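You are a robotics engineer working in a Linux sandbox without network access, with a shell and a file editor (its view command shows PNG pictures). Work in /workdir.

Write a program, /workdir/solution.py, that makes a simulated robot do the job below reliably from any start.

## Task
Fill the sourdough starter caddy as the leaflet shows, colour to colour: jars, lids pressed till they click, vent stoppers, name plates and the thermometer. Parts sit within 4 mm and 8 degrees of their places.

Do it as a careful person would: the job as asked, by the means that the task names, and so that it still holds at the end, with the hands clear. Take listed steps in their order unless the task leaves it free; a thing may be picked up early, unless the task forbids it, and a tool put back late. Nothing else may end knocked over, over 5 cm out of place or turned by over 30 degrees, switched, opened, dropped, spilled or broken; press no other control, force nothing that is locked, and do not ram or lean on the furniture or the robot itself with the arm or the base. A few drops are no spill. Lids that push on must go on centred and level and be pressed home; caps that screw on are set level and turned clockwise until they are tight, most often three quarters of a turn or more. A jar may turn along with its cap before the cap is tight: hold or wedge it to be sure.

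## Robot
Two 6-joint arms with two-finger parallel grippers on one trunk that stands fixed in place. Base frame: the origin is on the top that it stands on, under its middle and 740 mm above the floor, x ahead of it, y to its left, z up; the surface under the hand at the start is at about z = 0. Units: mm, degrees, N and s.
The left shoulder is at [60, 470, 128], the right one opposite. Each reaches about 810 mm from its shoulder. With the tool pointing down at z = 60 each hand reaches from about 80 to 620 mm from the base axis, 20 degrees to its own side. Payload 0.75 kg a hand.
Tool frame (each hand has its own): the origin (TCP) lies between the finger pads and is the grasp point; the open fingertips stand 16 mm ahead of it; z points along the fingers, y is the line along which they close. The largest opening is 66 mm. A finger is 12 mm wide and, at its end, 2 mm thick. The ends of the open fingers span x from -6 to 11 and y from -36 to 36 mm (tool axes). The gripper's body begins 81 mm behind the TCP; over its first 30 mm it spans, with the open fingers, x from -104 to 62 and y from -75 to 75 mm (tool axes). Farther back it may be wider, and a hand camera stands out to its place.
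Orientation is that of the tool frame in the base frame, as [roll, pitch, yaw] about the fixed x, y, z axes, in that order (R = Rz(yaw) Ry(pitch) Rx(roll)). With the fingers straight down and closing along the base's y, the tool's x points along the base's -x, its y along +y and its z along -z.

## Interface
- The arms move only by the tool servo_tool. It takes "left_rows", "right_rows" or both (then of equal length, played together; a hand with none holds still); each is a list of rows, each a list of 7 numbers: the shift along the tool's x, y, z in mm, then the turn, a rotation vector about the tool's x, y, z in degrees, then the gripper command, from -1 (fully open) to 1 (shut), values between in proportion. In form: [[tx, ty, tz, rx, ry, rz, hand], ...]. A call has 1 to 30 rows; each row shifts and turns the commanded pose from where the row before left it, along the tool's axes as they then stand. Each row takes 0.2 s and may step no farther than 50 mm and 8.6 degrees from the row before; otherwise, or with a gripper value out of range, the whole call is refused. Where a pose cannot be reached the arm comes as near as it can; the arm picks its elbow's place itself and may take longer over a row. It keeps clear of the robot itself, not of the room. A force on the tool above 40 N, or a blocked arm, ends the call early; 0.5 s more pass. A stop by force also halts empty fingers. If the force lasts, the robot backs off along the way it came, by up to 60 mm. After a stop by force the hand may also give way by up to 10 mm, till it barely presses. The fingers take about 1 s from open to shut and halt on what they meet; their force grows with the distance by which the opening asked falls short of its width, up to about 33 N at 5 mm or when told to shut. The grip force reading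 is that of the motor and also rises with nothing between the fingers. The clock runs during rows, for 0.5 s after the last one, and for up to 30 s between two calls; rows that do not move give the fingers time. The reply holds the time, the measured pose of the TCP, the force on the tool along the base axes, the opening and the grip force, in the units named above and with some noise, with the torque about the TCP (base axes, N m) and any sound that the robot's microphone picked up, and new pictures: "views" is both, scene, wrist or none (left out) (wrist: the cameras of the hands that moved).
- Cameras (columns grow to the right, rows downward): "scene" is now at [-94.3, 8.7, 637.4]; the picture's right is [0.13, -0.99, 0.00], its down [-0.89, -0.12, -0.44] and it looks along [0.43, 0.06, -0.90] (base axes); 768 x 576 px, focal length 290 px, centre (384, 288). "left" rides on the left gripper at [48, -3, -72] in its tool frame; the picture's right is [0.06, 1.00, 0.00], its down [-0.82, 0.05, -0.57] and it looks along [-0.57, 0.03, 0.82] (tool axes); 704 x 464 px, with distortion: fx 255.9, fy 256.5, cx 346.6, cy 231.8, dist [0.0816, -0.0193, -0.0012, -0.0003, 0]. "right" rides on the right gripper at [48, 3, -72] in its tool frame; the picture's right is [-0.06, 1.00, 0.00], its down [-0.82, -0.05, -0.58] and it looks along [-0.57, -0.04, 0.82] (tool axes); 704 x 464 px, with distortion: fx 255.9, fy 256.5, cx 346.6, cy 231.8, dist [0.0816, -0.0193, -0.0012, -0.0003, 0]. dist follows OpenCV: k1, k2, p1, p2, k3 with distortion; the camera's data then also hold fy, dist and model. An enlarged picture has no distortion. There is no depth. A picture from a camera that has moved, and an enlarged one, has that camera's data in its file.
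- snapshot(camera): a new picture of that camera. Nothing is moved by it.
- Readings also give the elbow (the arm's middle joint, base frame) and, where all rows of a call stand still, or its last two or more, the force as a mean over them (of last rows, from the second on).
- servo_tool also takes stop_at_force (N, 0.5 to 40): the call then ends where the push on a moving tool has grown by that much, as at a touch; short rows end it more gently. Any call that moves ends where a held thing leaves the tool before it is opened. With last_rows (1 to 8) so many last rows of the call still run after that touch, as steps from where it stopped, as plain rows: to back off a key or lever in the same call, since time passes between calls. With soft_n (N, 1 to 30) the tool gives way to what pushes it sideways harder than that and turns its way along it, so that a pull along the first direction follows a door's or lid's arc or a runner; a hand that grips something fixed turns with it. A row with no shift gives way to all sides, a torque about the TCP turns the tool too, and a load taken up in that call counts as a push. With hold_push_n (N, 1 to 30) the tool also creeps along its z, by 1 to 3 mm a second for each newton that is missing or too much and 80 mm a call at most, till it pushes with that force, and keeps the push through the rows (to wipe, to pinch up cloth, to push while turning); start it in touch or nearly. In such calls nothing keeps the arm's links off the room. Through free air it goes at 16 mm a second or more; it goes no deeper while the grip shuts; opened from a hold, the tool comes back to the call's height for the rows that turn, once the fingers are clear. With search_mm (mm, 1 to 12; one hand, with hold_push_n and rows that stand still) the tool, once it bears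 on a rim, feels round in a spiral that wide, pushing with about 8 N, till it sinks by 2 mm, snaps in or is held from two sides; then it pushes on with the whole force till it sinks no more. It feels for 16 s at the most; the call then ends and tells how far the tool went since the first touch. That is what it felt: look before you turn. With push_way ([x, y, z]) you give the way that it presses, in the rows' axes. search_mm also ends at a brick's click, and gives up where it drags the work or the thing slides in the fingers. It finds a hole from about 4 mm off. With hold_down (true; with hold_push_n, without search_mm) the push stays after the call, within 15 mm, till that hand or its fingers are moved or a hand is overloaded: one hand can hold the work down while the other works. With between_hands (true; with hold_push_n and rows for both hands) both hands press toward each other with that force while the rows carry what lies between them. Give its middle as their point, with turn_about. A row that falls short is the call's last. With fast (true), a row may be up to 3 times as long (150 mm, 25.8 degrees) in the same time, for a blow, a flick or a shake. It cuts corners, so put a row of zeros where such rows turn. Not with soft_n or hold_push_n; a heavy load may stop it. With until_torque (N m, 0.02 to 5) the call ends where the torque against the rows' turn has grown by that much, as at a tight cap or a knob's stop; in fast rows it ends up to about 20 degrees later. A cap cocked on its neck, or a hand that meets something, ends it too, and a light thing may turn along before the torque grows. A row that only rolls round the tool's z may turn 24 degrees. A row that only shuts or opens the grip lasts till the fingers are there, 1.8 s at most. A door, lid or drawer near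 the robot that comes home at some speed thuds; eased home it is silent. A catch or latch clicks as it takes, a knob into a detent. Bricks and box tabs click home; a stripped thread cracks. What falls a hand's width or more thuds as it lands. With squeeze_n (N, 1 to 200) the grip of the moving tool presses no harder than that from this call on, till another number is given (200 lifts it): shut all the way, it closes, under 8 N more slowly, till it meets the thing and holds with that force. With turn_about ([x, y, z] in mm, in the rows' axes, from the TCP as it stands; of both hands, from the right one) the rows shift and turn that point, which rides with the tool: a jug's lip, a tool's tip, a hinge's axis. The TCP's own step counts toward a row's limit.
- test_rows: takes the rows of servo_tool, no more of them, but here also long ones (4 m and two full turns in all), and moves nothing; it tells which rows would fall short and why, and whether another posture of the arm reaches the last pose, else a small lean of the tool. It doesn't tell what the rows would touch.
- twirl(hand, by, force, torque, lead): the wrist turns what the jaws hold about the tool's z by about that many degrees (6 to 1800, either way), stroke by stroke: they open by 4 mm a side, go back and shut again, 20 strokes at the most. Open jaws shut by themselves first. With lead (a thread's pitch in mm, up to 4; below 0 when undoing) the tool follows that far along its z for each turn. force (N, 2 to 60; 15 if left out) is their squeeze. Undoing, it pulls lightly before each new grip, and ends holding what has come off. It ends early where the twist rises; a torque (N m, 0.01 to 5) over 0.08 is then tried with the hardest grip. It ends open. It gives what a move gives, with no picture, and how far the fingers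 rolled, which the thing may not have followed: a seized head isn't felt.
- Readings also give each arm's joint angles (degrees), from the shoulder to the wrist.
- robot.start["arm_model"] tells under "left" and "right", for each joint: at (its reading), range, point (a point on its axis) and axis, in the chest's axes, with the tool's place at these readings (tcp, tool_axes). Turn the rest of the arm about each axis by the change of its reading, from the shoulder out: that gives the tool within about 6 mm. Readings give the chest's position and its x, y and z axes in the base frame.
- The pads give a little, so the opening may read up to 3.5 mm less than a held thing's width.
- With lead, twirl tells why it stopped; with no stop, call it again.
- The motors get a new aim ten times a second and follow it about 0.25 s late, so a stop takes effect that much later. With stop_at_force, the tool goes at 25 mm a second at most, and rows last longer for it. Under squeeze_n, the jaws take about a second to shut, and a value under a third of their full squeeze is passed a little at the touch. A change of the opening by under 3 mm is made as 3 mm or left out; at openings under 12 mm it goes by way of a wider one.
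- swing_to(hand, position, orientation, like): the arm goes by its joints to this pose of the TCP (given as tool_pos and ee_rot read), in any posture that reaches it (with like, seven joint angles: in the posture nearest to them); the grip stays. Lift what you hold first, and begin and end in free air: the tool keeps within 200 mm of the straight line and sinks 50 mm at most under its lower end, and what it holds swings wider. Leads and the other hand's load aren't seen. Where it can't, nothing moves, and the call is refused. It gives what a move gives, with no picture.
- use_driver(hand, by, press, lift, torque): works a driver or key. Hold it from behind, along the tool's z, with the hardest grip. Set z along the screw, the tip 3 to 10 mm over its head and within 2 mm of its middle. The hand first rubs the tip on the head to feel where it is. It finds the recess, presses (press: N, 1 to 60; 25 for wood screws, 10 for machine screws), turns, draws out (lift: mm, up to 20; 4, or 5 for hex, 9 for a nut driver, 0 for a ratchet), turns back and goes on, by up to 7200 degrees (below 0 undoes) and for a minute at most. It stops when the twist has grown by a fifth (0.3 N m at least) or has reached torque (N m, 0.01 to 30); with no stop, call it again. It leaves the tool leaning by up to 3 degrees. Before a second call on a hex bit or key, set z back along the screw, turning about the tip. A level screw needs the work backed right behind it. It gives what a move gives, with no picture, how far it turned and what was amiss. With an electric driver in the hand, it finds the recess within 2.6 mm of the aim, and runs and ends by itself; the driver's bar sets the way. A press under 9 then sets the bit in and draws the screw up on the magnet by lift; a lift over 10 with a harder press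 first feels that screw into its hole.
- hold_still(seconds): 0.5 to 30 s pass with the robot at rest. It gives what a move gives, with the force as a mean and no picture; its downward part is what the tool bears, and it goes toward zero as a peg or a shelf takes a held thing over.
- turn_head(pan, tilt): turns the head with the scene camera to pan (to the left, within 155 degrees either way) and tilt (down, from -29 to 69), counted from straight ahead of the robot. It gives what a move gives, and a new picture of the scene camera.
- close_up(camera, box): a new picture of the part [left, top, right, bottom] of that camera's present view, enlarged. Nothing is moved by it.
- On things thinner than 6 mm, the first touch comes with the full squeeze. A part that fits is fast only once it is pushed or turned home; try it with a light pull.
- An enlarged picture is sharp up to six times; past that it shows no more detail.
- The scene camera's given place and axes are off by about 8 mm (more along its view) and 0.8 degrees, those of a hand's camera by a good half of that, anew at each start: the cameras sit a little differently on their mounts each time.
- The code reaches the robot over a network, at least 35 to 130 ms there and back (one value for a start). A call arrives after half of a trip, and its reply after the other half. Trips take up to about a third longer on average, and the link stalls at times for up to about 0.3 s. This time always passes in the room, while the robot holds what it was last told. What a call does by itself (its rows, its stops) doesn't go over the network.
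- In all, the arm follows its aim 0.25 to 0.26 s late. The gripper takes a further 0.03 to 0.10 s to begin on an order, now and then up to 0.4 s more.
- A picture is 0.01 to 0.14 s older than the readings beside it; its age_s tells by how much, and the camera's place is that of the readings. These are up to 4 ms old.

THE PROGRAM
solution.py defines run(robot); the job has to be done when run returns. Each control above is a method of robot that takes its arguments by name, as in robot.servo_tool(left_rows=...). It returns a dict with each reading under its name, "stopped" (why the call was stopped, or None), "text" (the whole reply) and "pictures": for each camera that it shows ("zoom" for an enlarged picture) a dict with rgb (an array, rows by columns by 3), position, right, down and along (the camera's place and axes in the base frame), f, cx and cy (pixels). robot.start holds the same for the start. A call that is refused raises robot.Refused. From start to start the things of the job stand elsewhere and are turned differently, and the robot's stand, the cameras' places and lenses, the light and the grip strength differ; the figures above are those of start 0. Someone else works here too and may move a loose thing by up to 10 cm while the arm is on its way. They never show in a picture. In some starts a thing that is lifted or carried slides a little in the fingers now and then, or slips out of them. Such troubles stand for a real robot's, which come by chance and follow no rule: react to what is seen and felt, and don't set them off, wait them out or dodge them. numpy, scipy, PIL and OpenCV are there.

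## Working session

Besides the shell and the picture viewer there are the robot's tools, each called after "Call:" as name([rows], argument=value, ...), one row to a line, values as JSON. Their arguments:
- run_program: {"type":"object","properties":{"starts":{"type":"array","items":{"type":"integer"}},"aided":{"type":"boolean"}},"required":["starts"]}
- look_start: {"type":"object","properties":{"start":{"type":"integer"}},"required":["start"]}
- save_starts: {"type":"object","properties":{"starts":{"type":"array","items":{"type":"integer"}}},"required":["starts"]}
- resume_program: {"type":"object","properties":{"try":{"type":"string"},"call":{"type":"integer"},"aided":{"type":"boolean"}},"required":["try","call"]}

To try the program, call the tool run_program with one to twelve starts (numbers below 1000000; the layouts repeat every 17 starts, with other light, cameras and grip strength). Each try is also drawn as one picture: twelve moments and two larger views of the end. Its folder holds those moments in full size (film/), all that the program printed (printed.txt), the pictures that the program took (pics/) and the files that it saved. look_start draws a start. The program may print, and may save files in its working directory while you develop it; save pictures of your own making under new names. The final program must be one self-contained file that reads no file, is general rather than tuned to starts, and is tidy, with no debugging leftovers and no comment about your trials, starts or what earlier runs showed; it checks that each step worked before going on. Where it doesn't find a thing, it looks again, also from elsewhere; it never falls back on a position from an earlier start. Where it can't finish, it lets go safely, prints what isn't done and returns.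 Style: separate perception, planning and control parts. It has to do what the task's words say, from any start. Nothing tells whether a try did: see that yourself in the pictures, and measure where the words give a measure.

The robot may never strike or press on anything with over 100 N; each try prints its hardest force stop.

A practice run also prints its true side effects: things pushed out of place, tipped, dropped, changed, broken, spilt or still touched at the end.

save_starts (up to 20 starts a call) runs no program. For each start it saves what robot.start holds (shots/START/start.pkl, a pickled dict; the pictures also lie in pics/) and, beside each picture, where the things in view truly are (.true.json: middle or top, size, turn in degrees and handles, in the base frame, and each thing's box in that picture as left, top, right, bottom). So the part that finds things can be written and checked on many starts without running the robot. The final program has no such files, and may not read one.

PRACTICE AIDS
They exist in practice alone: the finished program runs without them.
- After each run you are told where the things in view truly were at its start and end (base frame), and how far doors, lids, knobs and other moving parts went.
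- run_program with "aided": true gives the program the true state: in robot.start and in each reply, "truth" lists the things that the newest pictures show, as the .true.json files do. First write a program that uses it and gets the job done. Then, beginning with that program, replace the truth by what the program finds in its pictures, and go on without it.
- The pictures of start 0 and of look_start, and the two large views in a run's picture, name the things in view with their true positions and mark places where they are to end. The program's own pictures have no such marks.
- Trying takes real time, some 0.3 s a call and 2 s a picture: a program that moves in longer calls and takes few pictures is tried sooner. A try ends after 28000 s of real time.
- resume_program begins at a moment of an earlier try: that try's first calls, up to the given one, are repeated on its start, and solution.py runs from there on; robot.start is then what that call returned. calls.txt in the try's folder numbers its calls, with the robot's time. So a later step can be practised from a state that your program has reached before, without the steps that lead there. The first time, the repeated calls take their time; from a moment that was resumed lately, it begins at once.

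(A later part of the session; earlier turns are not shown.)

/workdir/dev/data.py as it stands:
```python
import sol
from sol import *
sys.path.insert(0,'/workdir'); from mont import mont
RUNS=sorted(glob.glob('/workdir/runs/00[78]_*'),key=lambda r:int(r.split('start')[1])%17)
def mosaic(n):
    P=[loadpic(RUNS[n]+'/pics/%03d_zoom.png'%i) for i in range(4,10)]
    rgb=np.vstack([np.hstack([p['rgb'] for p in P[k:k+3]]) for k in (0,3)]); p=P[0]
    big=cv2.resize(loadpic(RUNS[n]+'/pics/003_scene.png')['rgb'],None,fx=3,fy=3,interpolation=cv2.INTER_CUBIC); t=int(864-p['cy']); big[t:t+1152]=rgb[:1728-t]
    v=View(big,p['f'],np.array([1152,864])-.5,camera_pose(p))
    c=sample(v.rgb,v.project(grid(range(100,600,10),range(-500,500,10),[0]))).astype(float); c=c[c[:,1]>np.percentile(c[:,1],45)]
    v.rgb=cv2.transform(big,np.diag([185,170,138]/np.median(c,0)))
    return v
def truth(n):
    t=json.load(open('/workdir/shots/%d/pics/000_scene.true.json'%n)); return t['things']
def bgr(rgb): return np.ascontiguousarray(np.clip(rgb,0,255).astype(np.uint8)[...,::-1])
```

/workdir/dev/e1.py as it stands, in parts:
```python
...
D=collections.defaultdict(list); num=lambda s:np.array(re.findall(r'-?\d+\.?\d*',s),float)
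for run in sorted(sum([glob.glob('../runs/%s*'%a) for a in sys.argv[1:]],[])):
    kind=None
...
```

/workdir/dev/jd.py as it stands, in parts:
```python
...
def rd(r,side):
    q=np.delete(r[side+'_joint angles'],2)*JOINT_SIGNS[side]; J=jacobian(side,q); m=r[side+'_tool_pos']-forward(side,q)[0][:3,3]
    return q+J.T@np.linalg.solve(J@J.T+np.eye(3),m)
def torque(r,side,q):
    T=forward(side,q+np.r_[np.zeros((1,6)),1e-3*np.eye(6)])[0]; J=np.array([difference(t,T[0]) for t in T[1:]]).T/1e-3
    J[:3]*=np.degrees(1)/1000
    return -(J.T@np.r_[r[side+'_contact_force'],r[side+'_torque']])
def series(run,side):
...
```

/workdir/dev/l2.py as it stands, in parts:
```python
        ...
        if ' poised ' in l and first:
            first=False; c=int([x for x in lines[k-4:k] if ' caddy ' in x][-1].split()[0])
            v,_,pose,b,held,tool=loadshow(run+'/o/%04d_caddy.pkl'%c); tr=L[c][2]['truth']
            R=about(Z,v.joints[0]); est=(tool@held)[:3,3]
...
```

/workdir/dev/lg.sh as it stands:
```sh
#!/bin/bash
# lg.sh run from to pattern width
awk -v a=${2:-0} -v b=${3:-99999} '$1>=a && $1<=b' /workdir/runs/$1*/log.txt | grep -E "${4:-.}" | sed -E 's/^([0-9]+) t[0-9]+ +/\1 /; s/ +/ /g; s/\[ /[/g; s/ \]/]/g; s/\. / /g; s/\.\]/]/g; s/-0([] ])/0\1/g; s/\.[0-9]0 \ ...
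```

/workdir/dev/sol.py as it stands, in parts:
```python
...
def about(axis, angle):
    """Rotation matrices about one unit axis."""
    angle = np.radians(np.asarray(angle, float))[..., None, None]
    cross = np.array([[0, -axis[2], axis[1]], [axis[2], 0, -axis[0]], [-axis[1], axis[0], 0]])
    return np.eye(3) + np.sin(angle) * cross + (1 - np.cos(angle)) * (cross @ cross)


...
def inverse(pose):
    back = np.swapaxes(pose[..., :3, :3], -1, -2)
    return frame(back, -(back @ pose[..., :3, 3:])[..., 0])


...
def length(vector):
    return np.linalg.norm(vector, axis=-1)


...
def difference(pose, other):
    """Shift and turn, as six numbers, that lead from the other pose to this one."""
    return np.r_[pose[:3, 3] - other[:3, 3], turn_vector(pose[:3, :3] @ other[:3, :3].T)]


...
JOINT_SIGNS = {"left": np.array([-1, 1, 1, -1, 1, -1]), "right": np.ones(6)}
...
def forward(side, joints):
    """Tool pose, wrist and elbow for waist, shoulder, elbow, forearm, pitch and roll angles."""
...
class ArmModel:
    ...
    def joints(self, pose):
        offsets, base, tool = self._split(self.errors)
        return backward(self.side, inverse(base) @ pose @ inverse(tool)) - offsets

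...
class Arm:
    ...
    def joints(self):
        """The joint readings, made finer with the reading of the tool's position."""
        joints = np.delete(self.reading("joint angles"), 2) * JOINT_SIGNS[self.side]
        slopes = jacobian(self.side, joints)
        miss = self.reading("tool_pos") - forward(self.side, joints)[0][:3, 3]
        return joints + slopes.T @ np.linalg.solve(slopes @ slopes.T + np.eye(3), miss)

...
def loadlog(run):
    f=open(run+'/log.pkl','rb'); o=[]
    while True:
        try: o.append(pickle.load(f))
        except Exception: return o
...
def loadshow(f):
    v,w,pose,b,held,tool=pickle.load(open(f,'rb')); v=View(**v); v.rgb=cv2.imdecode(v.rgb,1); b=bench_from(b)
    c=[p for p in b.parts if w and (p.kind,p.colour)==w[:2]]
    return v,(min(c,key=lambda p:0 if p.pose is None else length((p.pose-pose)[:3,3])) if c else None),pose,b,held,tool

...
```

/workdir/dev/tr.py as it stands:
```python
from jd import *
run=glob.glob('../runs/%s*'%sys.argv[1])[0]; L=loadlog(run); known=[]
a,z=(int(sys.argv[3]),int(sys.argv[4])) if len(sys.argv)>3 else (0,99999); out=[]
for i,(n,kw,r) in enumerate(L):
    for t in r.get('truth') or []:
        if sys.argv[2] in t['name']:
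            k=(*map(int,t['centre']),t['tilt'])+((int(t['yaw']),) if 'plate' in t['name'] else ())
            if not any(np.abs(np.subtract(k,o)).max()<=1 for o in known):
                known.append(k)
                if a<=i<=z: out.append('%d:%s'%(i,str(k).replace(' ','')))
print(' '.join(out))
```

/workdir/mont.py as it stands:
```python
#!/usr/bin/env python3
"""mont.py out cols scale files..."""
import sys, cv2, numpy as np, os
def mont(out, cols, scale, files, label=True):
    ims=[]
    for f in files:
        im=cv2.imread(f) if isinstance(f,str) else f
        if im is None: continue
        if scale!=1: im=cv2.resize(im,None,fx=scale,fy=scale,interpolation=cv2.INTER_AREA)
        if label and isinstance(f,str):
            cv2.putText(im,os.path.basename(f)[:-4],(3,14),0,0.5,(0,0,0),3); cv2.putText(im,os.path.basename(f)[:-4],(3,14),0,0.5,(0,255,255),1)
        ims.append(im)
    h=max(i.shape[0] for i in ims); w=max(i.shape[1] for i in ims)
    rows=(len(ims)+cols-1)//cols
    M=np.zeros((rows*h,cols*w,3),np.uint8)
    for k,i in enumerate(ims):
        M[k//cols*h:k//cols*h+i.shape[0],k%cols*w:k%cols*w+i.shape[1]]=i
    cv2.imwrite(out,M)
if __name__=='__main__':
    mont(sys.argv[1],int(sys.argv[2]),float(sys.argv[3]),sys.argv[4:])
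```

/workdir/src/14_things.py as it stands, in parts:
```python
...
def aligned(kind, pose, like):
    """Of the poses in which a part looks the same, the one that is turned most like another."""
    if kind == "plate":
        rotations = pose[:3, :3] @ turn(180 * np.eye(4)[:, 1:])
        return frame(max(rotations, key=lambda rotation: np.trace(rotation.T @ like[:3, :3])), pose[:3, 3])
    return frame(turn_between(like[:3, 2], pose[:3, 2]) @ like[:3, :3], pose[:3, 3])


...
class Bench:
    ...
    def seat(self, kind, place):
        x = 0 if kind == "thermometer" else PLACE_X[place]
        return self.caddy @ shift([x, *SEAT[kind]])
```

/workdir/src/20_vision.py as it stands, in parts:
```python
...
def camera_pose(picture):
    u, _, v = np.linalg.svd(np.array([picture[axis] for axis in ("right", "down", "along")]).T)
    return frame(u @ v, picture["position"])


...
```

View /workdir/v/a.png

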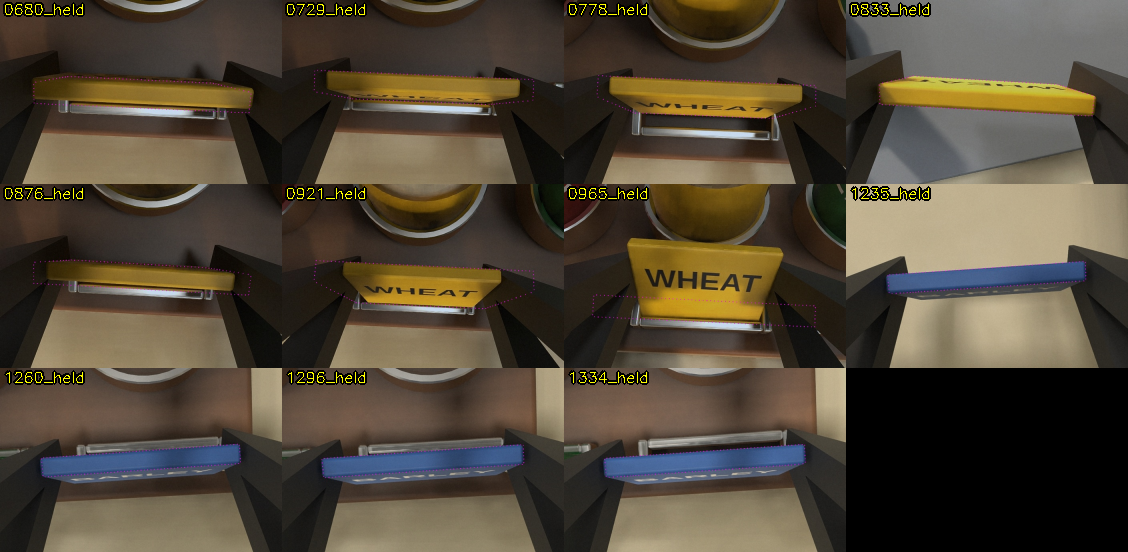

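```bash
cd /workdir/dev; python3 tr.py 020_start102 stopper 465 545;  python3 tr.py 020_start102 "wheat lid" 368 545; python3 tr.py 020_start102 "lid" 372 545; ./lg.sh 020_start102 440 500 'TASK|plan|caddy|settle' 150; cd ..; python3 mont.py v/a.png 3 0.5 runs/020_start102/o/0485_caddy.jpg runs/020_start102/o/0492_held.jpg runs/020_start110/o/1296_held.jpg
```

```text
467:(303,94,135,1) 470:(301,94,127,1) 471:(303,94,124,2) 472:(304,95,126,2) 473:(303,91,125,2) 474:(303,94,126,0) 475:(304,95,131,1) 477:(303,95,121,0) 478:(304,97,122,1) 479:(304,99,122,1) 481:(305,98,117,1) 482:(303,97,113,1) 483:(304,96,138,0) 494:(303,96,133,0) 498:(303,95,121,2) 499:(304,98,121,3) 502:(303,97,137,2) 505:(303,97,131,2) 506:(304,97,128,2) 507:(304,98,125,2) 509:(304,100,122,3) 513:(305,99,138,3) 516:(304,98,133,2) 518:(301,97,128,2) 528:(303,99,137,3) 532:(306,96,127,3) 538:(305,97,137,3) 543:(303,95,131,3)

372:(300,93,103,2) 374:(301,92,101,0) 478:(303,95,101,2) 480:(304,97,101,4) 538:(302,94,100,0)
440 caddy 0.88 50 [0.4 0 1.8 0 0 0]
443 caddy 1.00 52 [0.3 -0.3 1.8 0 0 0]
444 settle 1 .. [-0.1 -0.5 -0.3] [-0.9 0.6 0]
453 TASK stopper 1
453 plan stopper 11.51 [(1, [302.0, 80.0], 'R', 24)]
458 settle 0 [-0.7 -0.6 -3.3] [0.2 -0.1 -0.2]
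459 settle 0 [0.1 0.5 0.2] [0 0 0.3]
466 caddy 0.94 44 [0.4 -0.8 1.8 0 0 0]
469 caddy 1.00 58 [0.6 -1.1 1.6 0 0 0]
476 settle 7 .. [-0.5 0.3 -1.7] [0.2 0.1 -0.3]
485 caddy 1.00 54 [0.9 -0.6 1.8 0 0 0]
489 settle 4 .. [-0.1 -0.5 -1.5] [0.3 -0.1 -0.2]
496 caddy 1.00 56 [0.9 0 2.1 0 0 0]
497 settle 1 .. [0.3 0.3 0.1] [-0.2 0.1 0]
```

View /workdir/v/a.png

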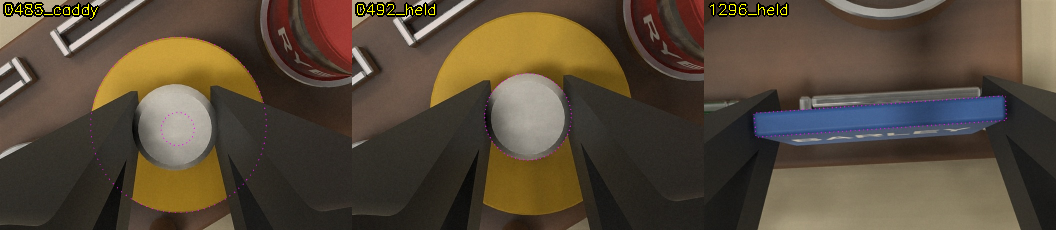

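```bash
cd /workdir; sed -n 25,235p src/20_vision.py
```

```text
class View:
    """A picture without distortion, with its lens and the pose of its camera."""
    rgb: np.ndarray
    focal: float
    centre: np.ndarray
    pose: np.ndarray
    blinds: list = field(default_factory=list)      # corners of the robot's pieces in the way
    joints: np.ndarray = None                       # of the arm that carries the camera
    opening: float = FULL_OPENING

    def depth(self, points):
        return (points - self.pose[:3, 3]) @ self.pose[:3, 2]

    def project(self, points):
        local = (points - self.pose[:3, 3]) @ self.pose[:3, :3]
        return self.focal * local[..., :2] / np.maximum(local[..., 2:], 5) + self.centre

    def rays(self, pixels):
        flat = (np.asarray(pixels, float) - self.centre) / self.focal
        return flat @ self.pose[:3, :2].T + self.pose[:3, 2]

    def at_height(self, pixels, height):
        rays = self.rays(pixels)
        return self.pose[:3, 3] + rays * (height - self.pose[2, 3]) / np.minimum(rays[..., 2:], -1e-3)

    def shows(self, points, margin=0):
        pixels, size = self.project(points), np.array(self.rgb.shape[1::-1])
        return ((pixels >= margin) & (pixels < size - margin)).all(-1) & (self.depth(points) > 20)

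    def scale(self, point):
        """Pixels to the mm."""
        return self.focal / max(self.depth(point), 20)

    def around(self, point, radius):
        """The piece of the view that shows the surroundings of a point."""
        size = np.array(self.rgb.shape[1::-1])
        middle, half = self.project(point).clip(0, size), 1.3 * radius * self.scale(point)
        (left, top), (right, bottom) = np.clip([middle - half, middle + half], 0, size).astype(int)
        return replace(self, rgb=self.rgb[top:bottom, left:right].copy(), centre=self.centre - (left, top))

    def shrunk(self, factor):
        rgb = cv2.resize(self.rgb, None, fx=1 / factor, fy=1 / factor, interpolation=cv2.INTER_AREA)
        return replace(self, rgb=rgb, focal=self.focal / factor, centre=(self.centre + 0.5) / factor - 0.5)

    def cover(self, solids=()):
        """For each pixel, the depth beyond which the robot or one of the solids hides things."""
        cover = np.full(self.rgb.shape[:2], 1e4, np.float32)
        hulls = self.blinds + [solid.corners(16) for solid in solids]
        for corners in sorted(hulls, key=lambda corners: -self.depth(corners).mean()):
            if self.depth(corners).max() > 20:
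                paint(cover, self.project(corners), float(self.depth(corners).mean()), rim=2)
        return cover


def colour_gains(view, spots):
    """The gains that even out a camera's colour cast, from spots that are mostly bare table."""
    colours = sample(view.rgb, view.project(spots[view.shows(spots)])).astype(float)
    lit = colours[colours[:, 1] >= np.percentile(colours[:, 1], 45)]
    return np.array([185, 170, 138]) / np.median(lit, 0)


def ramp(value, start, end):
    return np.clip((value - start) / (end - start), 0, 1)


def likeness(rgb, cue):
    """How much each pixel looks like a colour or a material; a full step is 1."""
    red, green, blue = np.moveaxis(np.log(rgb.astype(np.float32) + 8), -1, 0)
    if cue == "red":
        return ramp(red - green, 0.55, 0.85) * ramp(green - blue, 0.6, 0.4)
    if cue == "yellow":
        return ramp(green - blue, 0.45, 0.85) * ramp(red - green, -0.15, 0)
    if cue == "green":
        return ramp(green - red, 0.15, 0.45) * ramp(green - blue, 0, 0.15)
    if cue == "blue":
        return ramp(blue - red, 0.35, 0.75) * ramp(blue - green, 0.05, 0.2)
    if cue == "wood":
        return (ramp(red - green, 0.14, 0.3) * ramp(red - green, 0.8, 0.65)
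                * ramp(green - blue, 0.7, 0.5) * ramp(green, 5.0, 4.8))
    if cue == "mat":
        return (ramp(blue - red, -0.1, 0.05) * ramp(blue - red, 0.55, 0.4)
                * ramp(green, 5.2, 5.05) * ramp(green, 3.9, 4.15) * ramp(green - blue, 0.15, 0.05))
    if cue == "table":
        return ramp(green - blue, 0.1, 0.16) * ramp(green - blue, 0.42, 0.34) * ramp(green, 4.3, 4.5)
    if cue == "white":
        return 3 * np.minimum(red, blue)
    if cue == "neutral":
        return -7 * (np.abs(red - green) + np.abs(green - blue))
    if cue == "grey":
        return ramp(red - blue, 0.24, 0.16) * ramp(red - blue, -0.07, -0.01) * ramp(green, 4.1, 4.4)
    if cue == "light":
        return 2 * np.maximum(np.maximum(red, green), blue)
    if cue == "steel":
        return 1.5 * (green + blue)
    if cue == "dark":
        return -2 * np.minimum(np.maximum(red, blue), 4.7)
    raise ValueError(cue)


@dataclass
class Edges:
    """Points on a thing's edges (its own frame) and the picture's normals toward the cue.

    Without a cue, as for glass and steel, the first edge met from outside is meant.
    """
    points: np.ndarray
    normals: np.ndarray
    cue: str = None
    weight: float = 1.0

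    def only(self, chosen):
        return replace(self, points=self.points[chosen], normals=self.normals[chosen])


def line(start, end, inward, count):
    start, end = np.asarray(start, float), np.asarray(end, float)
    points = start + (end - start) * (np.arange(count)[:, None] + 0.5) / count
    return np.stack(np.broadcast_arrays(points, unit(end - start), inward), 1)


def circle(centre, radius, inside, count):
    out = spokes(count)
    return np.stack([centre + radius * out, np.cross(Z, out), -out if inside else out], 1)


def drawn_edges(view, pose, curves, cue, weight=1.0):
    """Edges along lines and circles: rows of (point, tangent, way to the cue's side)."""
    points, tangents, inward = np.moveaxis(np.concatenate(curves), 1, 0)
    pixels, ahead, aside = (view.project(placed(pose, points + 0.1 * step))
                            for step in (0, tangents, inward))
    normals = unit((ahead - pixels)[:, ::-1] * [1, -1])
    return Edges(points, normals * np.sign(((aside - pixels) * normals).sum(1))[:, None], cue, weight)


def silhouette(view, pose, solids, cue, weight=1.0, count=130):
    """Edges along the outline of a group of convex solids."""
    loops = []
    for solid in solids:
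        corners = solid.corners()
        pixels = view.project(placed(pose, corners))
        order = cv2.convexHull(pixels.astype(np.float32), returnPoints=False)[:, 0]
        sides = pixels[np.roll(order, -1)] - pixels[order]
        loops.append((corners[order], pixels[order], length(sides), unit(sides[:, ::-1] * [-1, 1])))
    spacing = max(sum(loop[2].sum() for loop in loops) / count, 1.5)
    points, normals = [], []
    for own, (corners, _, sizes, inward) in enumerate(loops):
        ends = np.r_[0, np.cumsum(sizes)]
        part, side = np.modf(np.interp(np.arange(spacing / 2, ends[-1], spacing), ends, range(len(ends))))
        side = side.astype(int) % len(corners)
        spots = corners[side] + part[:, None] * (np.roll(corners, -1, 0)[side] - corners[side])
        beyond = view.project(placed(pose, spots)) - 0.7 * inward[side]
        free = np.ones(len(spots), bool)
        for other, (_, pixels, _, walls) in enumerate(loops):
            if other != own:
                free &= (((beyond[:, None] - pixels) * walls).sum(-1) < 0).any(1)
        points.append(spots[free])
        normals.append(inward[side][free])
    return Edges(np.concatenate(points), np.concatenate(normals), cue, weight)


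def match_edges(view, cover, pose, edges, span):
    """Seeks each edge within span pixels; gives where it lies, whether found, whether in sight."""
    points = placed(pose, edges.points)
    pixels = view.project(points)
    steps = np.arange(-2 * np.ceil(span) - 5, 2 * np.ceil(span) + 6) / 2
    probes = pixels[:, None] + steps[:, None] * edges.normals[:, None]
    clear = sample(cover, probes) > view.depth(points)[:, None]
    clear &= ((probes > 1) & (probes < np.array(view.rgb.shape[1::-1]) - 2)).all(-1)
    rgb = sample(view.rgb, probes).astype(np.float32)
    contrast = length(rgb[:, 6:-2] - rgb[:, 2:-6])
    merit = contrast / (contrast + 30) * (contrast > 7) * (clear[:, 8:] & clear[:, :-8])
    if edges.cue:
        alike = np.array([likeness(rgb, cue) for cue in edges.cue.split(" or ")])
        merit *= np.clip((alike[..., 8:] - alike[..., :-8]).max(0), 0, 1)
    else:
        merit[:, 5:] *= 1 - 0.8 * ramp(np.maximum.accumulate(contrast * clear[:, :-8], 1)[:, :-5], 9, 22)
    peaks = (contrast[:, 1:-1] >= contrast[:, :-2]) & (contrast[:, 1:-1] > contrast[:, 2:])
    merit = merit[:, 1:-1] * peaks * np.exp(-0.5 * (steps[5:-5] / span) ** 2)
    best, rows = merit.argmax(1), np.arange(len(points))
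    before, peak, after = (contrast[rows, best + k] for k in range(3))
    offset = steps[5 + best] + 0.25 * (before - after) / np.minimum(before + after - 2 * peak, -1e-3)
    middle = len(steps) // 2
    in_sight = clear[:, middle - 4] & clear[:, middle + 4] & (view.depth(points) > 25)
    found = in_sight & (merit.max(1) > 0.06)
    return pixels + (offset * found)[:, None] * edges.normals, found, in_sight


def seek(view, outline, poses, offsets, blur, solids=()):
    """Gives each pose the offset at which its outline is seen best; the best poses come first."""
    cover, maps, ranked = view.cover(solids), {}, []
    for pose in poses:
        score, total = 0, 1e-6
        for edges in outline(view, pose):
            if edges.cue not in maps:
                layers = [likeness(view.rgb, cue) for cue in edges.cue.split(" or ")] if edges.cue else cv2.split(view.rgb / np.float32(40))
                maps[edges.cue] = [cv2.GaussianBlur(layer, (0, 0), blur) for layer in layers]
            stride = len(edges.points) // 40 + 1
            points, normals = placed(pose, edges.points[::stride]) + offsets[:, None], edges.normals[::stride]
            if len(normals):
                pixels = view.project(points)
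                steps = [sample(layer, pixels + 1.3 * blur * normals) - sample(layer, pixels - 1.3 * blur * normals)
                         for layer in maps[edges.cue]]
                steps = np.max(steps if edges.cue else np.abs(steps), 0).clip(0, 0.7)
                hidden = (sample(cover, pixels) < view.depth(points)) | ~view.shows(points, 2 * blur + 1)
                score = score + stride * edges.weight * np.where(hidden, 0.15, steps).sum(1)
                total += stride * edges.weight * len(normals)
        ranked.append((np.max(score) / total, shift(offsets[np.argmax(score)]) @ pose))
    return [pose for _, pose in sorted(ranked, key=lambda entry: -entry[0])]


@dataclass
```

```bash
cd /workdir/dev; sed -i "s/^            first=False; c=int(\[x for x in lines\[k-4:k\]/            first=bool(os.environ.get('ALL')); c=int([x for x in lines[k-4:k]/" l2.py; ALL=1 python3 l2.py 020_start102 stopper | sed -E 's/ +/ /g; s/\[ /[/g; s/in ring \[[^]]*\]//' | head -8; python3 l2.py 020_start1[01][0458] stopper | sed -E 's/ +/ /g; s/\[ /[/g; s/in ring \[[^]]*\]//' | grep -vE "tot [0-9][0-9]"; grep -E "errors|fingers|anchor" ../runs/020_start102/log.txt | cut -c1-200; grep -E "^(476|489) " ../runs/020_start102/log.txt
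```

```text
102 413 24 r585 see [9.8 160.8 5.7]  poi [-0.4 0.3 -5. ] tot 161.4 h -5.3 tilt 1
102 443 24 r591 see [-14.3 79.5 6. ]  poi [-0.1 -0.6 -5. ] tot 80.2 h 4.3 tilt 0
102 469 24 r602 see [0.8 0.2 0. ]  poi [0.1 0.3 -1.7] tot 1.0 h 9.4 tilt 1
102 485 24 r605 see [-0.3 -0.4 0.2]  poi [0.4 0.3 -1.6] tot 0.2 h 9.5 tilt 0
102 496 24 r604 see [1.1 -0.5 0.9]  poi [-0. 0.3 -2.4] tot 1.1 h 8.6 tilt 0
102 504 24 r605 see [0.9 0.3 0.9]  poi [1.5 -0.3 1.7] tot 2.4 h 9.5 tilt 2
102 515 24 r607 see [1.3 -0.4 0.6]  poi [0.4 0.1 -1.5] tot 1.7 h 9.6 tilt 3
102 527 24 r604 see [1.1 0.6 0.4]  poi [0.1 0.9 -1.5] tot 1.9 h 9.6 tilt 3
104 1164 24 r605 see [0. 1.1 0.9]  poi [0.8 0.5 -1.3] tot 1.7 h -0.4 tilt 6
105 620 0 r351 see [-0.5 0.1 -0.6]  poi [-0.2 0.4 -5. ] tot 0.8 h 1.2 tilt 3
105 676 0 r405 see [-0.1 0.1 0.3]  poi [-0.7 -0.5 -2.3] tot 0.8 h 0.0 tilt 0
108 1109 0 r459 see [-0.1 -0.2 1.3]  poi [1.1 -1.7 -0.6] tot 2.1 h 10.0 tilt 3
108 1167 0 r468 see [-0.2 0. 1.3]  poi [-0.3 0.1 -3.7] tot 0.6 h -1.0 tilt 2
110 953 32 r619 see [0. -1. 8.]  poi [-1.3 0.4 -4. ] tot 1.4 h -1.3 tilt 2
110 984 -16 r548 see [-0.2 -0.4 0.6]  poi [0.1 -0.3 -3.3] tot 0.7 h 1.5 tilt 1
114 452 0 r350 see [-0.3 -0.4 1.5]  poi [-0.2 0.1 -4.2] tot 0.6 h -0.7 tilt 3
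114 481 56 r690 see [0.6 -0.3 -0.8]  poi [-0.5 1.8 -7.3] tot 1.5 h 0.4 tilt 2
15 [-13.93 -6.1 1.86 0.14 0.19 -3.27 -13.79 -5.91] [59.28 51.5 2.97 0.83 0.8 2.57 59.09 51.77]
14 t4 anchor [-1.2 12.7  0.   0.   0.   0.5]
20 t32 fingers 0.92 [-3.1  3.8  1.2  0.1 -0.  -0.1]
36 t58 errors [ -0.2   0.   -0.3  -0.3   0.2   2.7 -11.9  -0.2  -0.5   0.7  -0.4   0.1   0.3  -3. ] [0.4 0.2 0.7 0.3 0.5 0.3 0.4 0.4]
54 t74 fingers 0.93 [-3.2  2.9  0.4  0.   0.1 -0.4]
70 t101 errors [ -0.1   0.5  -0.8  -1.   -2.3 -14.3 -11.5   0.   -1.7   0.9  -0.7   0.1   0.1  -1.1] [0.5 0.4 0.1 0.2 0.4 0.2 0.2]
476 t584   settle 7 [-0.1  1.2 -6.2] [2.2 0.5 1.4] [-0.   0.8  5. ] [-0.7 -0.6  2.8] [-0.7  3.6  4.2] [-0.1  0.2  2.5] [-0.8 -0.6 -1.9] [-0.5  0.3 -1.7] [ 0.2  0.1 -0.3]
489 t596   settle 4 [-0.9 -1.3 -8.5] [-1.1 -0.9 -3.1] [-0.2  0.5  3.6] [-0.5 -1.  -2.8] [-0.1 -0.5 -1.5] [ 0.3 -0.1 -0.2]
```

```bash
cd /workdir/dev; cat > l4.py <<'E'
from jd import *
run=glob.glob('../runs/%s*'%sys.argv[1])[0]; L=loadlog(run); c=int(sys.argv[2]); side=sys.argv[4]
v,part,pose,b,held,tool=loadshow(run+'/o/%04d_caddy.pkl'%c); R=about(Z,v.joints[0]); e0=None
for i in range(c-2,int(sys.argv[3])):
    r=L[i][2]
    if side+'_tool_pos' not in r: continue
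    q=rd(r,side); p=(forward(side,q)[0]@held)[:3,3]
    t=min([t for t in r['truth'] if 'stopper' in t['name']],key=lambda t:length(p-t['centre'])); u=min([t for t in r['truth'] if 'lid' in t['name']],key=lambda t:length(p-t['centre']))
    e=(t['centre']-p)@R; e0=e if e0 is None else e0
    print(i,q[:5],'true-fk',e-e0,'rel',np.subtract(t['centre'],u['centre'])@R,t['tilt'],u['centre'],u['tilt'],np.array(r[side+'_contact_force'])@R)
E
python3 l4.py 020_start102 469 500 right | sed -E 's/ +/ /g; s/\[ /[/g; s/\.0//g'
```

```text
467 [67.8 38.7 49.5 -6.2 72.1] true-fk [0. 0. 0.] rel [2.6 -1.1 35. ] 1 [301, 92, 100] 0 [18. -0.1 3.1]
470 [68.1 38.6 51.2 -6.5 70.6] true-fk [-0.3 -0.4 -0.4] rel [1.8 0.8 27. ] 1 [301, 92, 100] 0 [1.9 -0.3 3.2]
471 [68.1 39. 51.2 -7.1 70.5] true-fk [-0. -0.2 0.2] rel [2.6 -1.1 24. ] 2 [301, 92, 100] 0 [-15.5 -0.9 -3.3]
472 [68. 39. 50.7 -7.1 70.5] true-fk [-0.3 -0.6 0.1] rel [3.9 -1.6 26. ] 2 [301, 92, 100] 0 [8.1 0.3 -3. ]
473 [68. 38.3 52.3 -7.4 70.1] true-fk [-0.5 0.3 0.5] rel [-0.2 -2.2 25. ] 2 [301, 92, 100] 0 [9.5 -0.1 -1.4]
474 [67.7 38.1 52.5 -6.2 69. ] true-fk [-0.5 -0.1 -0.2] rel [2.6 -1.1 26. ] 0 [301, 92, 100] 0 [13. 1.5 1.1]
475 [67.7 37.6 52.7 -6.1 68.5] true-fk [-0.2 -0.3 0.6] rel [3.9 -1.6 31. ] 1 [301, 92, 100] 0 [17.2 0. 2.3]
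476 [67.7 37.5 52.9 -6.1 68.6] true-fk [-0.5 0.3 0.7] rel [2.6 -1.1 31. ] 1 [301, 92, 100] 0 [10. 0.3 -0.6]
477 [67.7 38.4 52.9 -6. 68.5] true-fk [0.3 -0.1 -0. ] rel [2.6 -1.1 21. ] 0 [301, 93, 100] 0 [-11.1 1.6 1. ]
478 [67.8 38.2 53.4 -6.5 67.2] true-fk [-0.3 0.1 0.6] rel [2.2 -0.2 21. ] 1 [303, 95, 101] 2 [15.4 -0.3 4. ]
479 [67.9 38. 53.9 -6.5 66.3] true-fk [0. 0.1 0.5] rel [3.5 -0.7 21. ] 1 [302, 96, 101] 3 [-2. 0.4 7.6]
480 [67.7 37.7 54.7 -6.5 65.3] true-fk [-0.6 0.3 0.9] rel [2.2 -0.2 21. ] 2 [304, 97, 101] 4 [3.9 0.2 12.6]
482 [67.7 38.2 55.1 -6. 65.5] true-fk [-0.7 0.3 0.6] rel [0. 0. 12.] 1 [303, 97, 101] 3 [-2.4 1.2 -0.9]
483 [67.7 38.3 50.2 -6. 70.6] true-fk [-0.8 -0.2 0.7] rel [3.9 -1.6 38. ] 0 [301, 93, 100] 0 [-0. 0.5 -4.5]
486 [67.7 38.9 49.9 -6.2 70.9] true-fk [-0.6 0.2 -0.1] rel [3.9 -1.6 32. ] 1 [301, 93, 100] 0 [-3.3 0.7 0.1]
487 [67.7 39.4 49.9 -6.1 71.4] true-fk [-0.2 0.4 -0.5] rel [2.6 -1.1 25. ] 2 [301, 93, 100] 0 [-13.9 -0.3 -3.4]
488 [67.8 37.6 52.6 -6.5 68.4] true-fk [-0.1 -0.3 0.4] rel [3.9 -1.6 32. ] 1 [301, 93, 100] 0 [17.8 -0.2 1.5]
489 [67.8 37.5 53. -6.5 68.1] true-fk [-0.8 0.1 0.7] rel [2.6 -1.1 31. ] 1 [301, 93, 100] 0 [5.6 -0.1 -1.4]
490 [67.9 38.2 53.3 -6.6 67.9] true-fk [-0.6 -0.1 0.7] rel [2.6 -1.1 22. ] 0 [301, 93, 100] 0 [-5.9 -0.8 3.3]
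491 [67.8 38.2 53.4 -6.4 67.1] true-fk [0.1 -0. 0.6] rel [3.5 -0.7 21. ] 1 [302, 95, 101] 2 [7.2 0.4 13. ]
493 [67.8 38.2 53.5 -6.2 67.1] true-fk [-0.9 0.1 0.1] rel [1.3 -0.5 20. ] 1 [302, 96, 101] 2 [-2.2 0.3 3.8]
494 [67.8 38.3 50.9 -6. 70.3] true-fk [0.2 -0.3 0.1] rel [3.5 -0.7 33. ] 0 [301, 93, 100] 0 [-8.3 -0.2 -4.1]
497 [68. 35.8 56.8 -7.4 64.6] true-fk [0.1 0.3 1.1] rel [2.6 -1.1 30. ] 2 [301, 93, 100] 0 [16.5 -0.2 1.4]
498 [68.1 36.2 57.5 -7.6 63.7] true-fk [-0.1 0.2 0.4] rel [2.2 -0.2 21. ] 2 [302, 93, 100] 0 [-6.8 -1. 1.7]
499 [68. 36.1 58. -7.5 62.2] true-fk [-0.4 0.4 0.3] rel [2.2 -0.2 20. ] 3 [303, 96, 101] 3 [7.1 1.4 12.3]
```

```bash
cd /workdir/dev; python3 - <<'E'
from jd import *
v,part,pose,b,held,tool=loadshow('../runs/020_start102/o/0469_caddy.pkl')
for p in b.parts:
    if p.place is not None: print(p,p.place,difference(p.pose,aligned(p.kind,b.seat(p.kind,p.place),p.pose)))
print(pose[:3,3],(tool@held)[:3,3],b.seat('stopper',1)[:3,3], held[:3,2])
L=loadlog('../runs/020_start102')
for i in (467,468,469): print([(t['name'],t['centre']) for t in L[i][2]['truth'] if 'lid' in t['name'] or 'stop' in t['name']][:5])
E
grep -E "^(46[5-9]|477) " ../runs/020_start102/log.txt
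```

```text
red jar 0 [ 0.  0.  0.  0. -0.  0.]
yellow jar 1 [ 0.  0.  0. -0. -0. -0.]
green jar 2 [ 0.  0.  0. -0.  0.  0.]
blue jar 3 [0. 0. 0. 0. 0. 0.]
red lid 0 [ 0.  0.  0. -0.  0. -0.]
yellow lid 1 [ 0.  0.  0.  0.  0. -0.]
green lid 2 [ 0.  0.  0. -0.  0.  0.]
blue lid 3 [0. 0. 0. 0. 0. 0.]
stopper 2 [ 0.  0.  0.  0. -0. -0.]
stopper 3 [ 0.  0.  0.  0. -0.  0.]
[303.   78.7 101.6] [304.8  79.9 136.6] [302.3  79.8 111. ] [ 0.4 -0.  -0.9]
[('vent stopper', [294.0, -71.0, 23.0]), ('vent stopper', [143.0, 119.0, 111.0]), ('vent stopper', [221.0, 91.0, 114.0]), ('vent stopper', [303.0, 94.0, 135.0]), ('red jar lid', [380.0, 80.0, 100.0])]
[('vent stopper', [294.0, -71.0, 23.0]), ('vent stopper', [143.0, 119.0, 111.0]), ('vent stopper', [221.0, 91.0, 114.0]), ('vent stopper', [303.0, 94.0, 135.0]), ('red jar lid', [380.0, 80.0, 100.0])]
[('vent stopper', [294.0, -71.0, 23.0]), ('vent stopper', [143.0, 119.0, 111.0]), ('vent stopper', [221.0, 91.0, 114.0]), ('vent stopper', [303.0, 94.0, 135.0]), ('red jar lid', [380.0, 80.0, 100.0])]
465 t575   in hand 1.00 68.00 [ 1.1  0.  -4.8 -0.1 -3.8 -0. ] w 16.50 T[ 0.5 -0.2  1.5] tilt 3/3
466 t575   caddy 0.94 44.00 [ 0.4 -0.8  1.8 -0.   0.   0. ]
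468 t577   in hand 1.00 76.00 [ 0.1  0.  -0.2 -0.  -0.2 -0. ] w 16.50 T[ 0.7 -1.1  1.5] tilt 1/1
469 t577   caddy 1.00 58.00 [ 0.6 -1.1  1.6 -0.   0.   0. ]
477 t585   poised [-0.2  0.2 -1.7] 1.00
```

```bash
cd /workdir/dev; cat > l5.py <<'E'
from jd import *
for run in sorted(glob.glob('../runs/%s*'%sys.argv[1])):
    L=loadlog(run); o={'left':[],'right':[]}; nom={}
    for i,(n,kw,r) in enumerate(L):
        if 'left_tool_pos' in r: last=r
        if n=='snapshot': s=kw['camera']; nom[s]=inverse(forward(s,rd(last,s))[0])@camera_pose(r['pictures'][s])
        if n=='close_up' and kw['camera'] in o:
            s=kw['camera']; T=forward(s,rd(last,s))[0]; d=difference(camera_pose(r['pictures']['zoom'])@inverse(nom[s]),T); o[s].append(np.r_[i,d])
            if i in (468,469) and run.endswith('102'): print(i,d,'left_tool_pos' in r,r.get('right_tool_pos'),L[467][2]['right_tool_pos'])
    for s in o:
        d=np.array(o[s]); m=length(d[:,1:4]); print(run[-3:],s,len(d),np.median(d[:,1:],0),'big',[(int(i),round(float(x),1)) for i,x in zip(d[m>0.7,0],m[m>.7])][:8])
E
python3 l5.py 020
```

```text
468 [ 1.7  2.   0.7  0.1  0.1 -0.1] False None [306.5, 78.7, 147.2]
469 [ 1.7  2.   0.8  0.1  0.1 -0.1] False None [306.5, 78.7, 147.2]
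102 left 120 [-0.7  0.1 -0.2 -0.   0.  -0.1] big [(16, 1.1), (18, 0.9), (20, 0.9), (22, 0.9), (30, 1.3), (32, 1.2), (34, 1.7), (36, 1.3)]
102 right 135 [ 1.3  0.5  0.9 -0.   0.1 -0. ] big [(50, 1.4), (52, 1.5), (54, 1.8), (56, 1.6), (58, 2.9), (60, 3.2), (62, 1.9), (64, 1.9)]
104 left 126 [ 0.3  0.5  0.1 -0.  -0.   0. ] big [(16, 0.8), (18, 0.8), (20, 0.8), (26, 1.3), (30, 0.9), (32, 1.3), (34, 1.8), (36, 1.2)]
104 right 106 [-0.6 -0.8 -0.1  0.  -0.  -0. ] big [(50, 2.1), (52, 1.9), (54, 2.0), (56, 1.8), (58, 3.0), (60, 3.5), (62, 2.8), (64, 1.9)]
105 left 164 [-0.1 -0.3 -0.2  0.  -0.  -0. ] big [(22, 0.7), (32, 0.7), (34, 0.8), (36, 0.9), (85, 1.1), (87, 0.9), (94, 1.0), (97, 1.1)]
105 right 51 [ 0.6  0.8 -0.8 -0.   0.  -0. ] big [(50, 1.2), (52, 1.3), (54, 1.4), (56, 1.2), (58, 1.7), (60, 1.8), (62, 1.7), (64, 0.8)]
106 left 123 [-0.2  0.2 -0.1 -0.1 -0.   0.1] big [(24, 0.9), (34, 0.7), (36, 0.7), (98, 0.8), (99, 1.1), (112, 0.8), (132, 0.9), (163, 0.8)]
106 right 151 [ 0.8 -0.1  0.  -0.   0.  -0.1] big [(50, 1.4), (52, 1.4), (54, 1.3), (56, 1.3), (58, 2.7), (60, 2.6), (62, 1.7), (64, 1.2)]
108 left 82 [-0.3 -0.2  0.  -0.  -0.1 -0. ] big [(16, 0.8), (18, 0.9), (20, 0.7), (22, 1.1), (28, 0.9), (30, 0.7), (32, 1.2), (34, 0.7)]
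108 right 188 [ 1.6  0.8 -0.3 -0.1 -0.  -0. ] big [(50, 1.8), (52, 2.0), (54, 1.5), (56, 1.7), (58, 2.9), (60, 3.6), (62, 2.4), (64, 1.5)]
110 left 91 [-0.2 -0.2  0.1  0.   0.  -0. ] big [(34, 0.8), (36, 0.8), (87, 0.9), (93, 0.8), (138, 0.8), (170, 0.9), (288, 0.8), (298, 1.0)]
110 right 181 [-0.1  1.2  0.1  0.1 -0.   0. ] big [(50, 1.3), (52, 1.2), (54, 1.4), (56, 1.8), (58, 2.3), (60, 2.5), (62, 1.8), (64, 1.4)]
112 left 155 [ 0.6 -0.9  0.2  0.  -0.1  0. ] big [(20, 0.7), (22, 1.0), (26, 1.4), (32, 1.1), (34, 1.6), (36, 1.2), (85, 1.0), (87, 1.0)]
112 right 108 [-1.3  0.1 -0.   0.   0.   0. ] big [(50, 1.5), (52, 2.0), (54, 1.6), (56, 1.2), (58, 2.5), (60, 2.9), (62, 2.2), (64, 1.4)]
114 left 150 [0.1 0.3 0.  0.  0.  0. ] big [(188, 0.8), (189, 0.8), (264, 1.0), (314, 0.7), (346, 0.8), (446, 0.8), (844, 0.7)]
114 right 71 [ 1.  -0.7  0.2 -0.   0.1 -0.1] big [(50, 1.1), (52, 1.1), (54, 1.3), (56, 0.8), (58, 1.8), (60, 1.9), (62, 1.5), (64, 1.3)]
```

```bash
cd /workdir/dev; cat > l6.py <<'E'
from jd import *
np.set_printoptions(precision=2)
for run in sorted(glob.glob('../runs/%s*'%sys.argv[1])):
    L=loadlog(run); o={'left':[],'right':[]}
    for i,(n,kw,r) in enumerate(L):
        if 'left_tool_pos' in r: last=r
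        if n in('close_up','snapshot') and kw['camera'] in o:
            s=kw['camera']; T=forward(s,rd(last,s))[0]; C=camera_pose(r['pictures']['zoom' if n=='close_up' else s]); raw=forward(s,np.delete(last[s+'_joint angles'],2)*JOINT_SIGNS[s])[0]
            o[s].append((T,C,np.array(last[s+'_tool_pos'])-raw[:3,3]))
    for s in o:
        T,C,m=map(np.array,zip(*o[s])); rel=inverse(T)@C
        A=np.concatenate([np.c_[np.eye(3),t[:3,:3]] for t in T[1:]]); y=(C-T)[1:,:3,3].ravel(); x=np.linalg.lstsq(A,y,rcond=None)[0]; res=(y-A@x).reshape(-1,3)
        print(run[-3:],s[0],'first',rel[0,:3,3],'rest',rel[1:,:3,3].mean(0),rel[1:,:3,3].std(0),'fit',x[:3],'res',res.std(0),np.abs(res).max().round(1),'pos-fk',m.mean(0))
E
python3 l6.py 020_start10[248] | sed -E 's/ +/ /g; s/\[ /[/g'
```

```text
102 l first [47.79 -2.21 -71.88] rest [48.01 -2.81 -71.67] [0.27 0.41 0.24] fit [-0.29 0.52 0.07] res [0.17 0.2 0.24] 1.0 pos-fk [0.05 -0.05 0.06]
102 r first [46.15 3.4 -71.52] rest [47.9 3.31 -71.67] [1.04 1.01 0.64] fit [1.42 0.68 0.22] res [0.17 0.15 0.48] 4.8 pos-fk [-0.04 0. -0. ]
104 l first [46.66 -3.02 -71.59] rest [47.16 -2.61 -71.58] [0.31 0.39 0.28] fit [0.6 -0.24 0.07] res [0.17 0.14 0.23] 0.9 pos-fk [0.01 -0.07 0.04]
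104 r first [48.06 1.28 -71.76] rest [47.62 2.55 -71.93] [1.24 0.77 0.49] fit [-0.55 -1.48 0.19] res [0.16 0.18 0.33] 2.2 pos-fk [-0.02 0.04 -0.01]
108 l first [48.08 -2.6 -71.54] rest [47.78 -2.83 -71.58] [0.38 0.47 0.35] fit [-0.64 0.05 0.16] res [0.13 0.17 0.31] 1.2 pos-fk [0.03 -0.04 -0.01]
108 r first [47.27 4.59 -71.87] rest [46.84 3.2 -71.61] [0.98 0.89 0.4 ] fit [0.12 1.53 0.12] res [0.18 0.17 0.32] 2.0 pos-fk [0. 0.04 -0.02]
```

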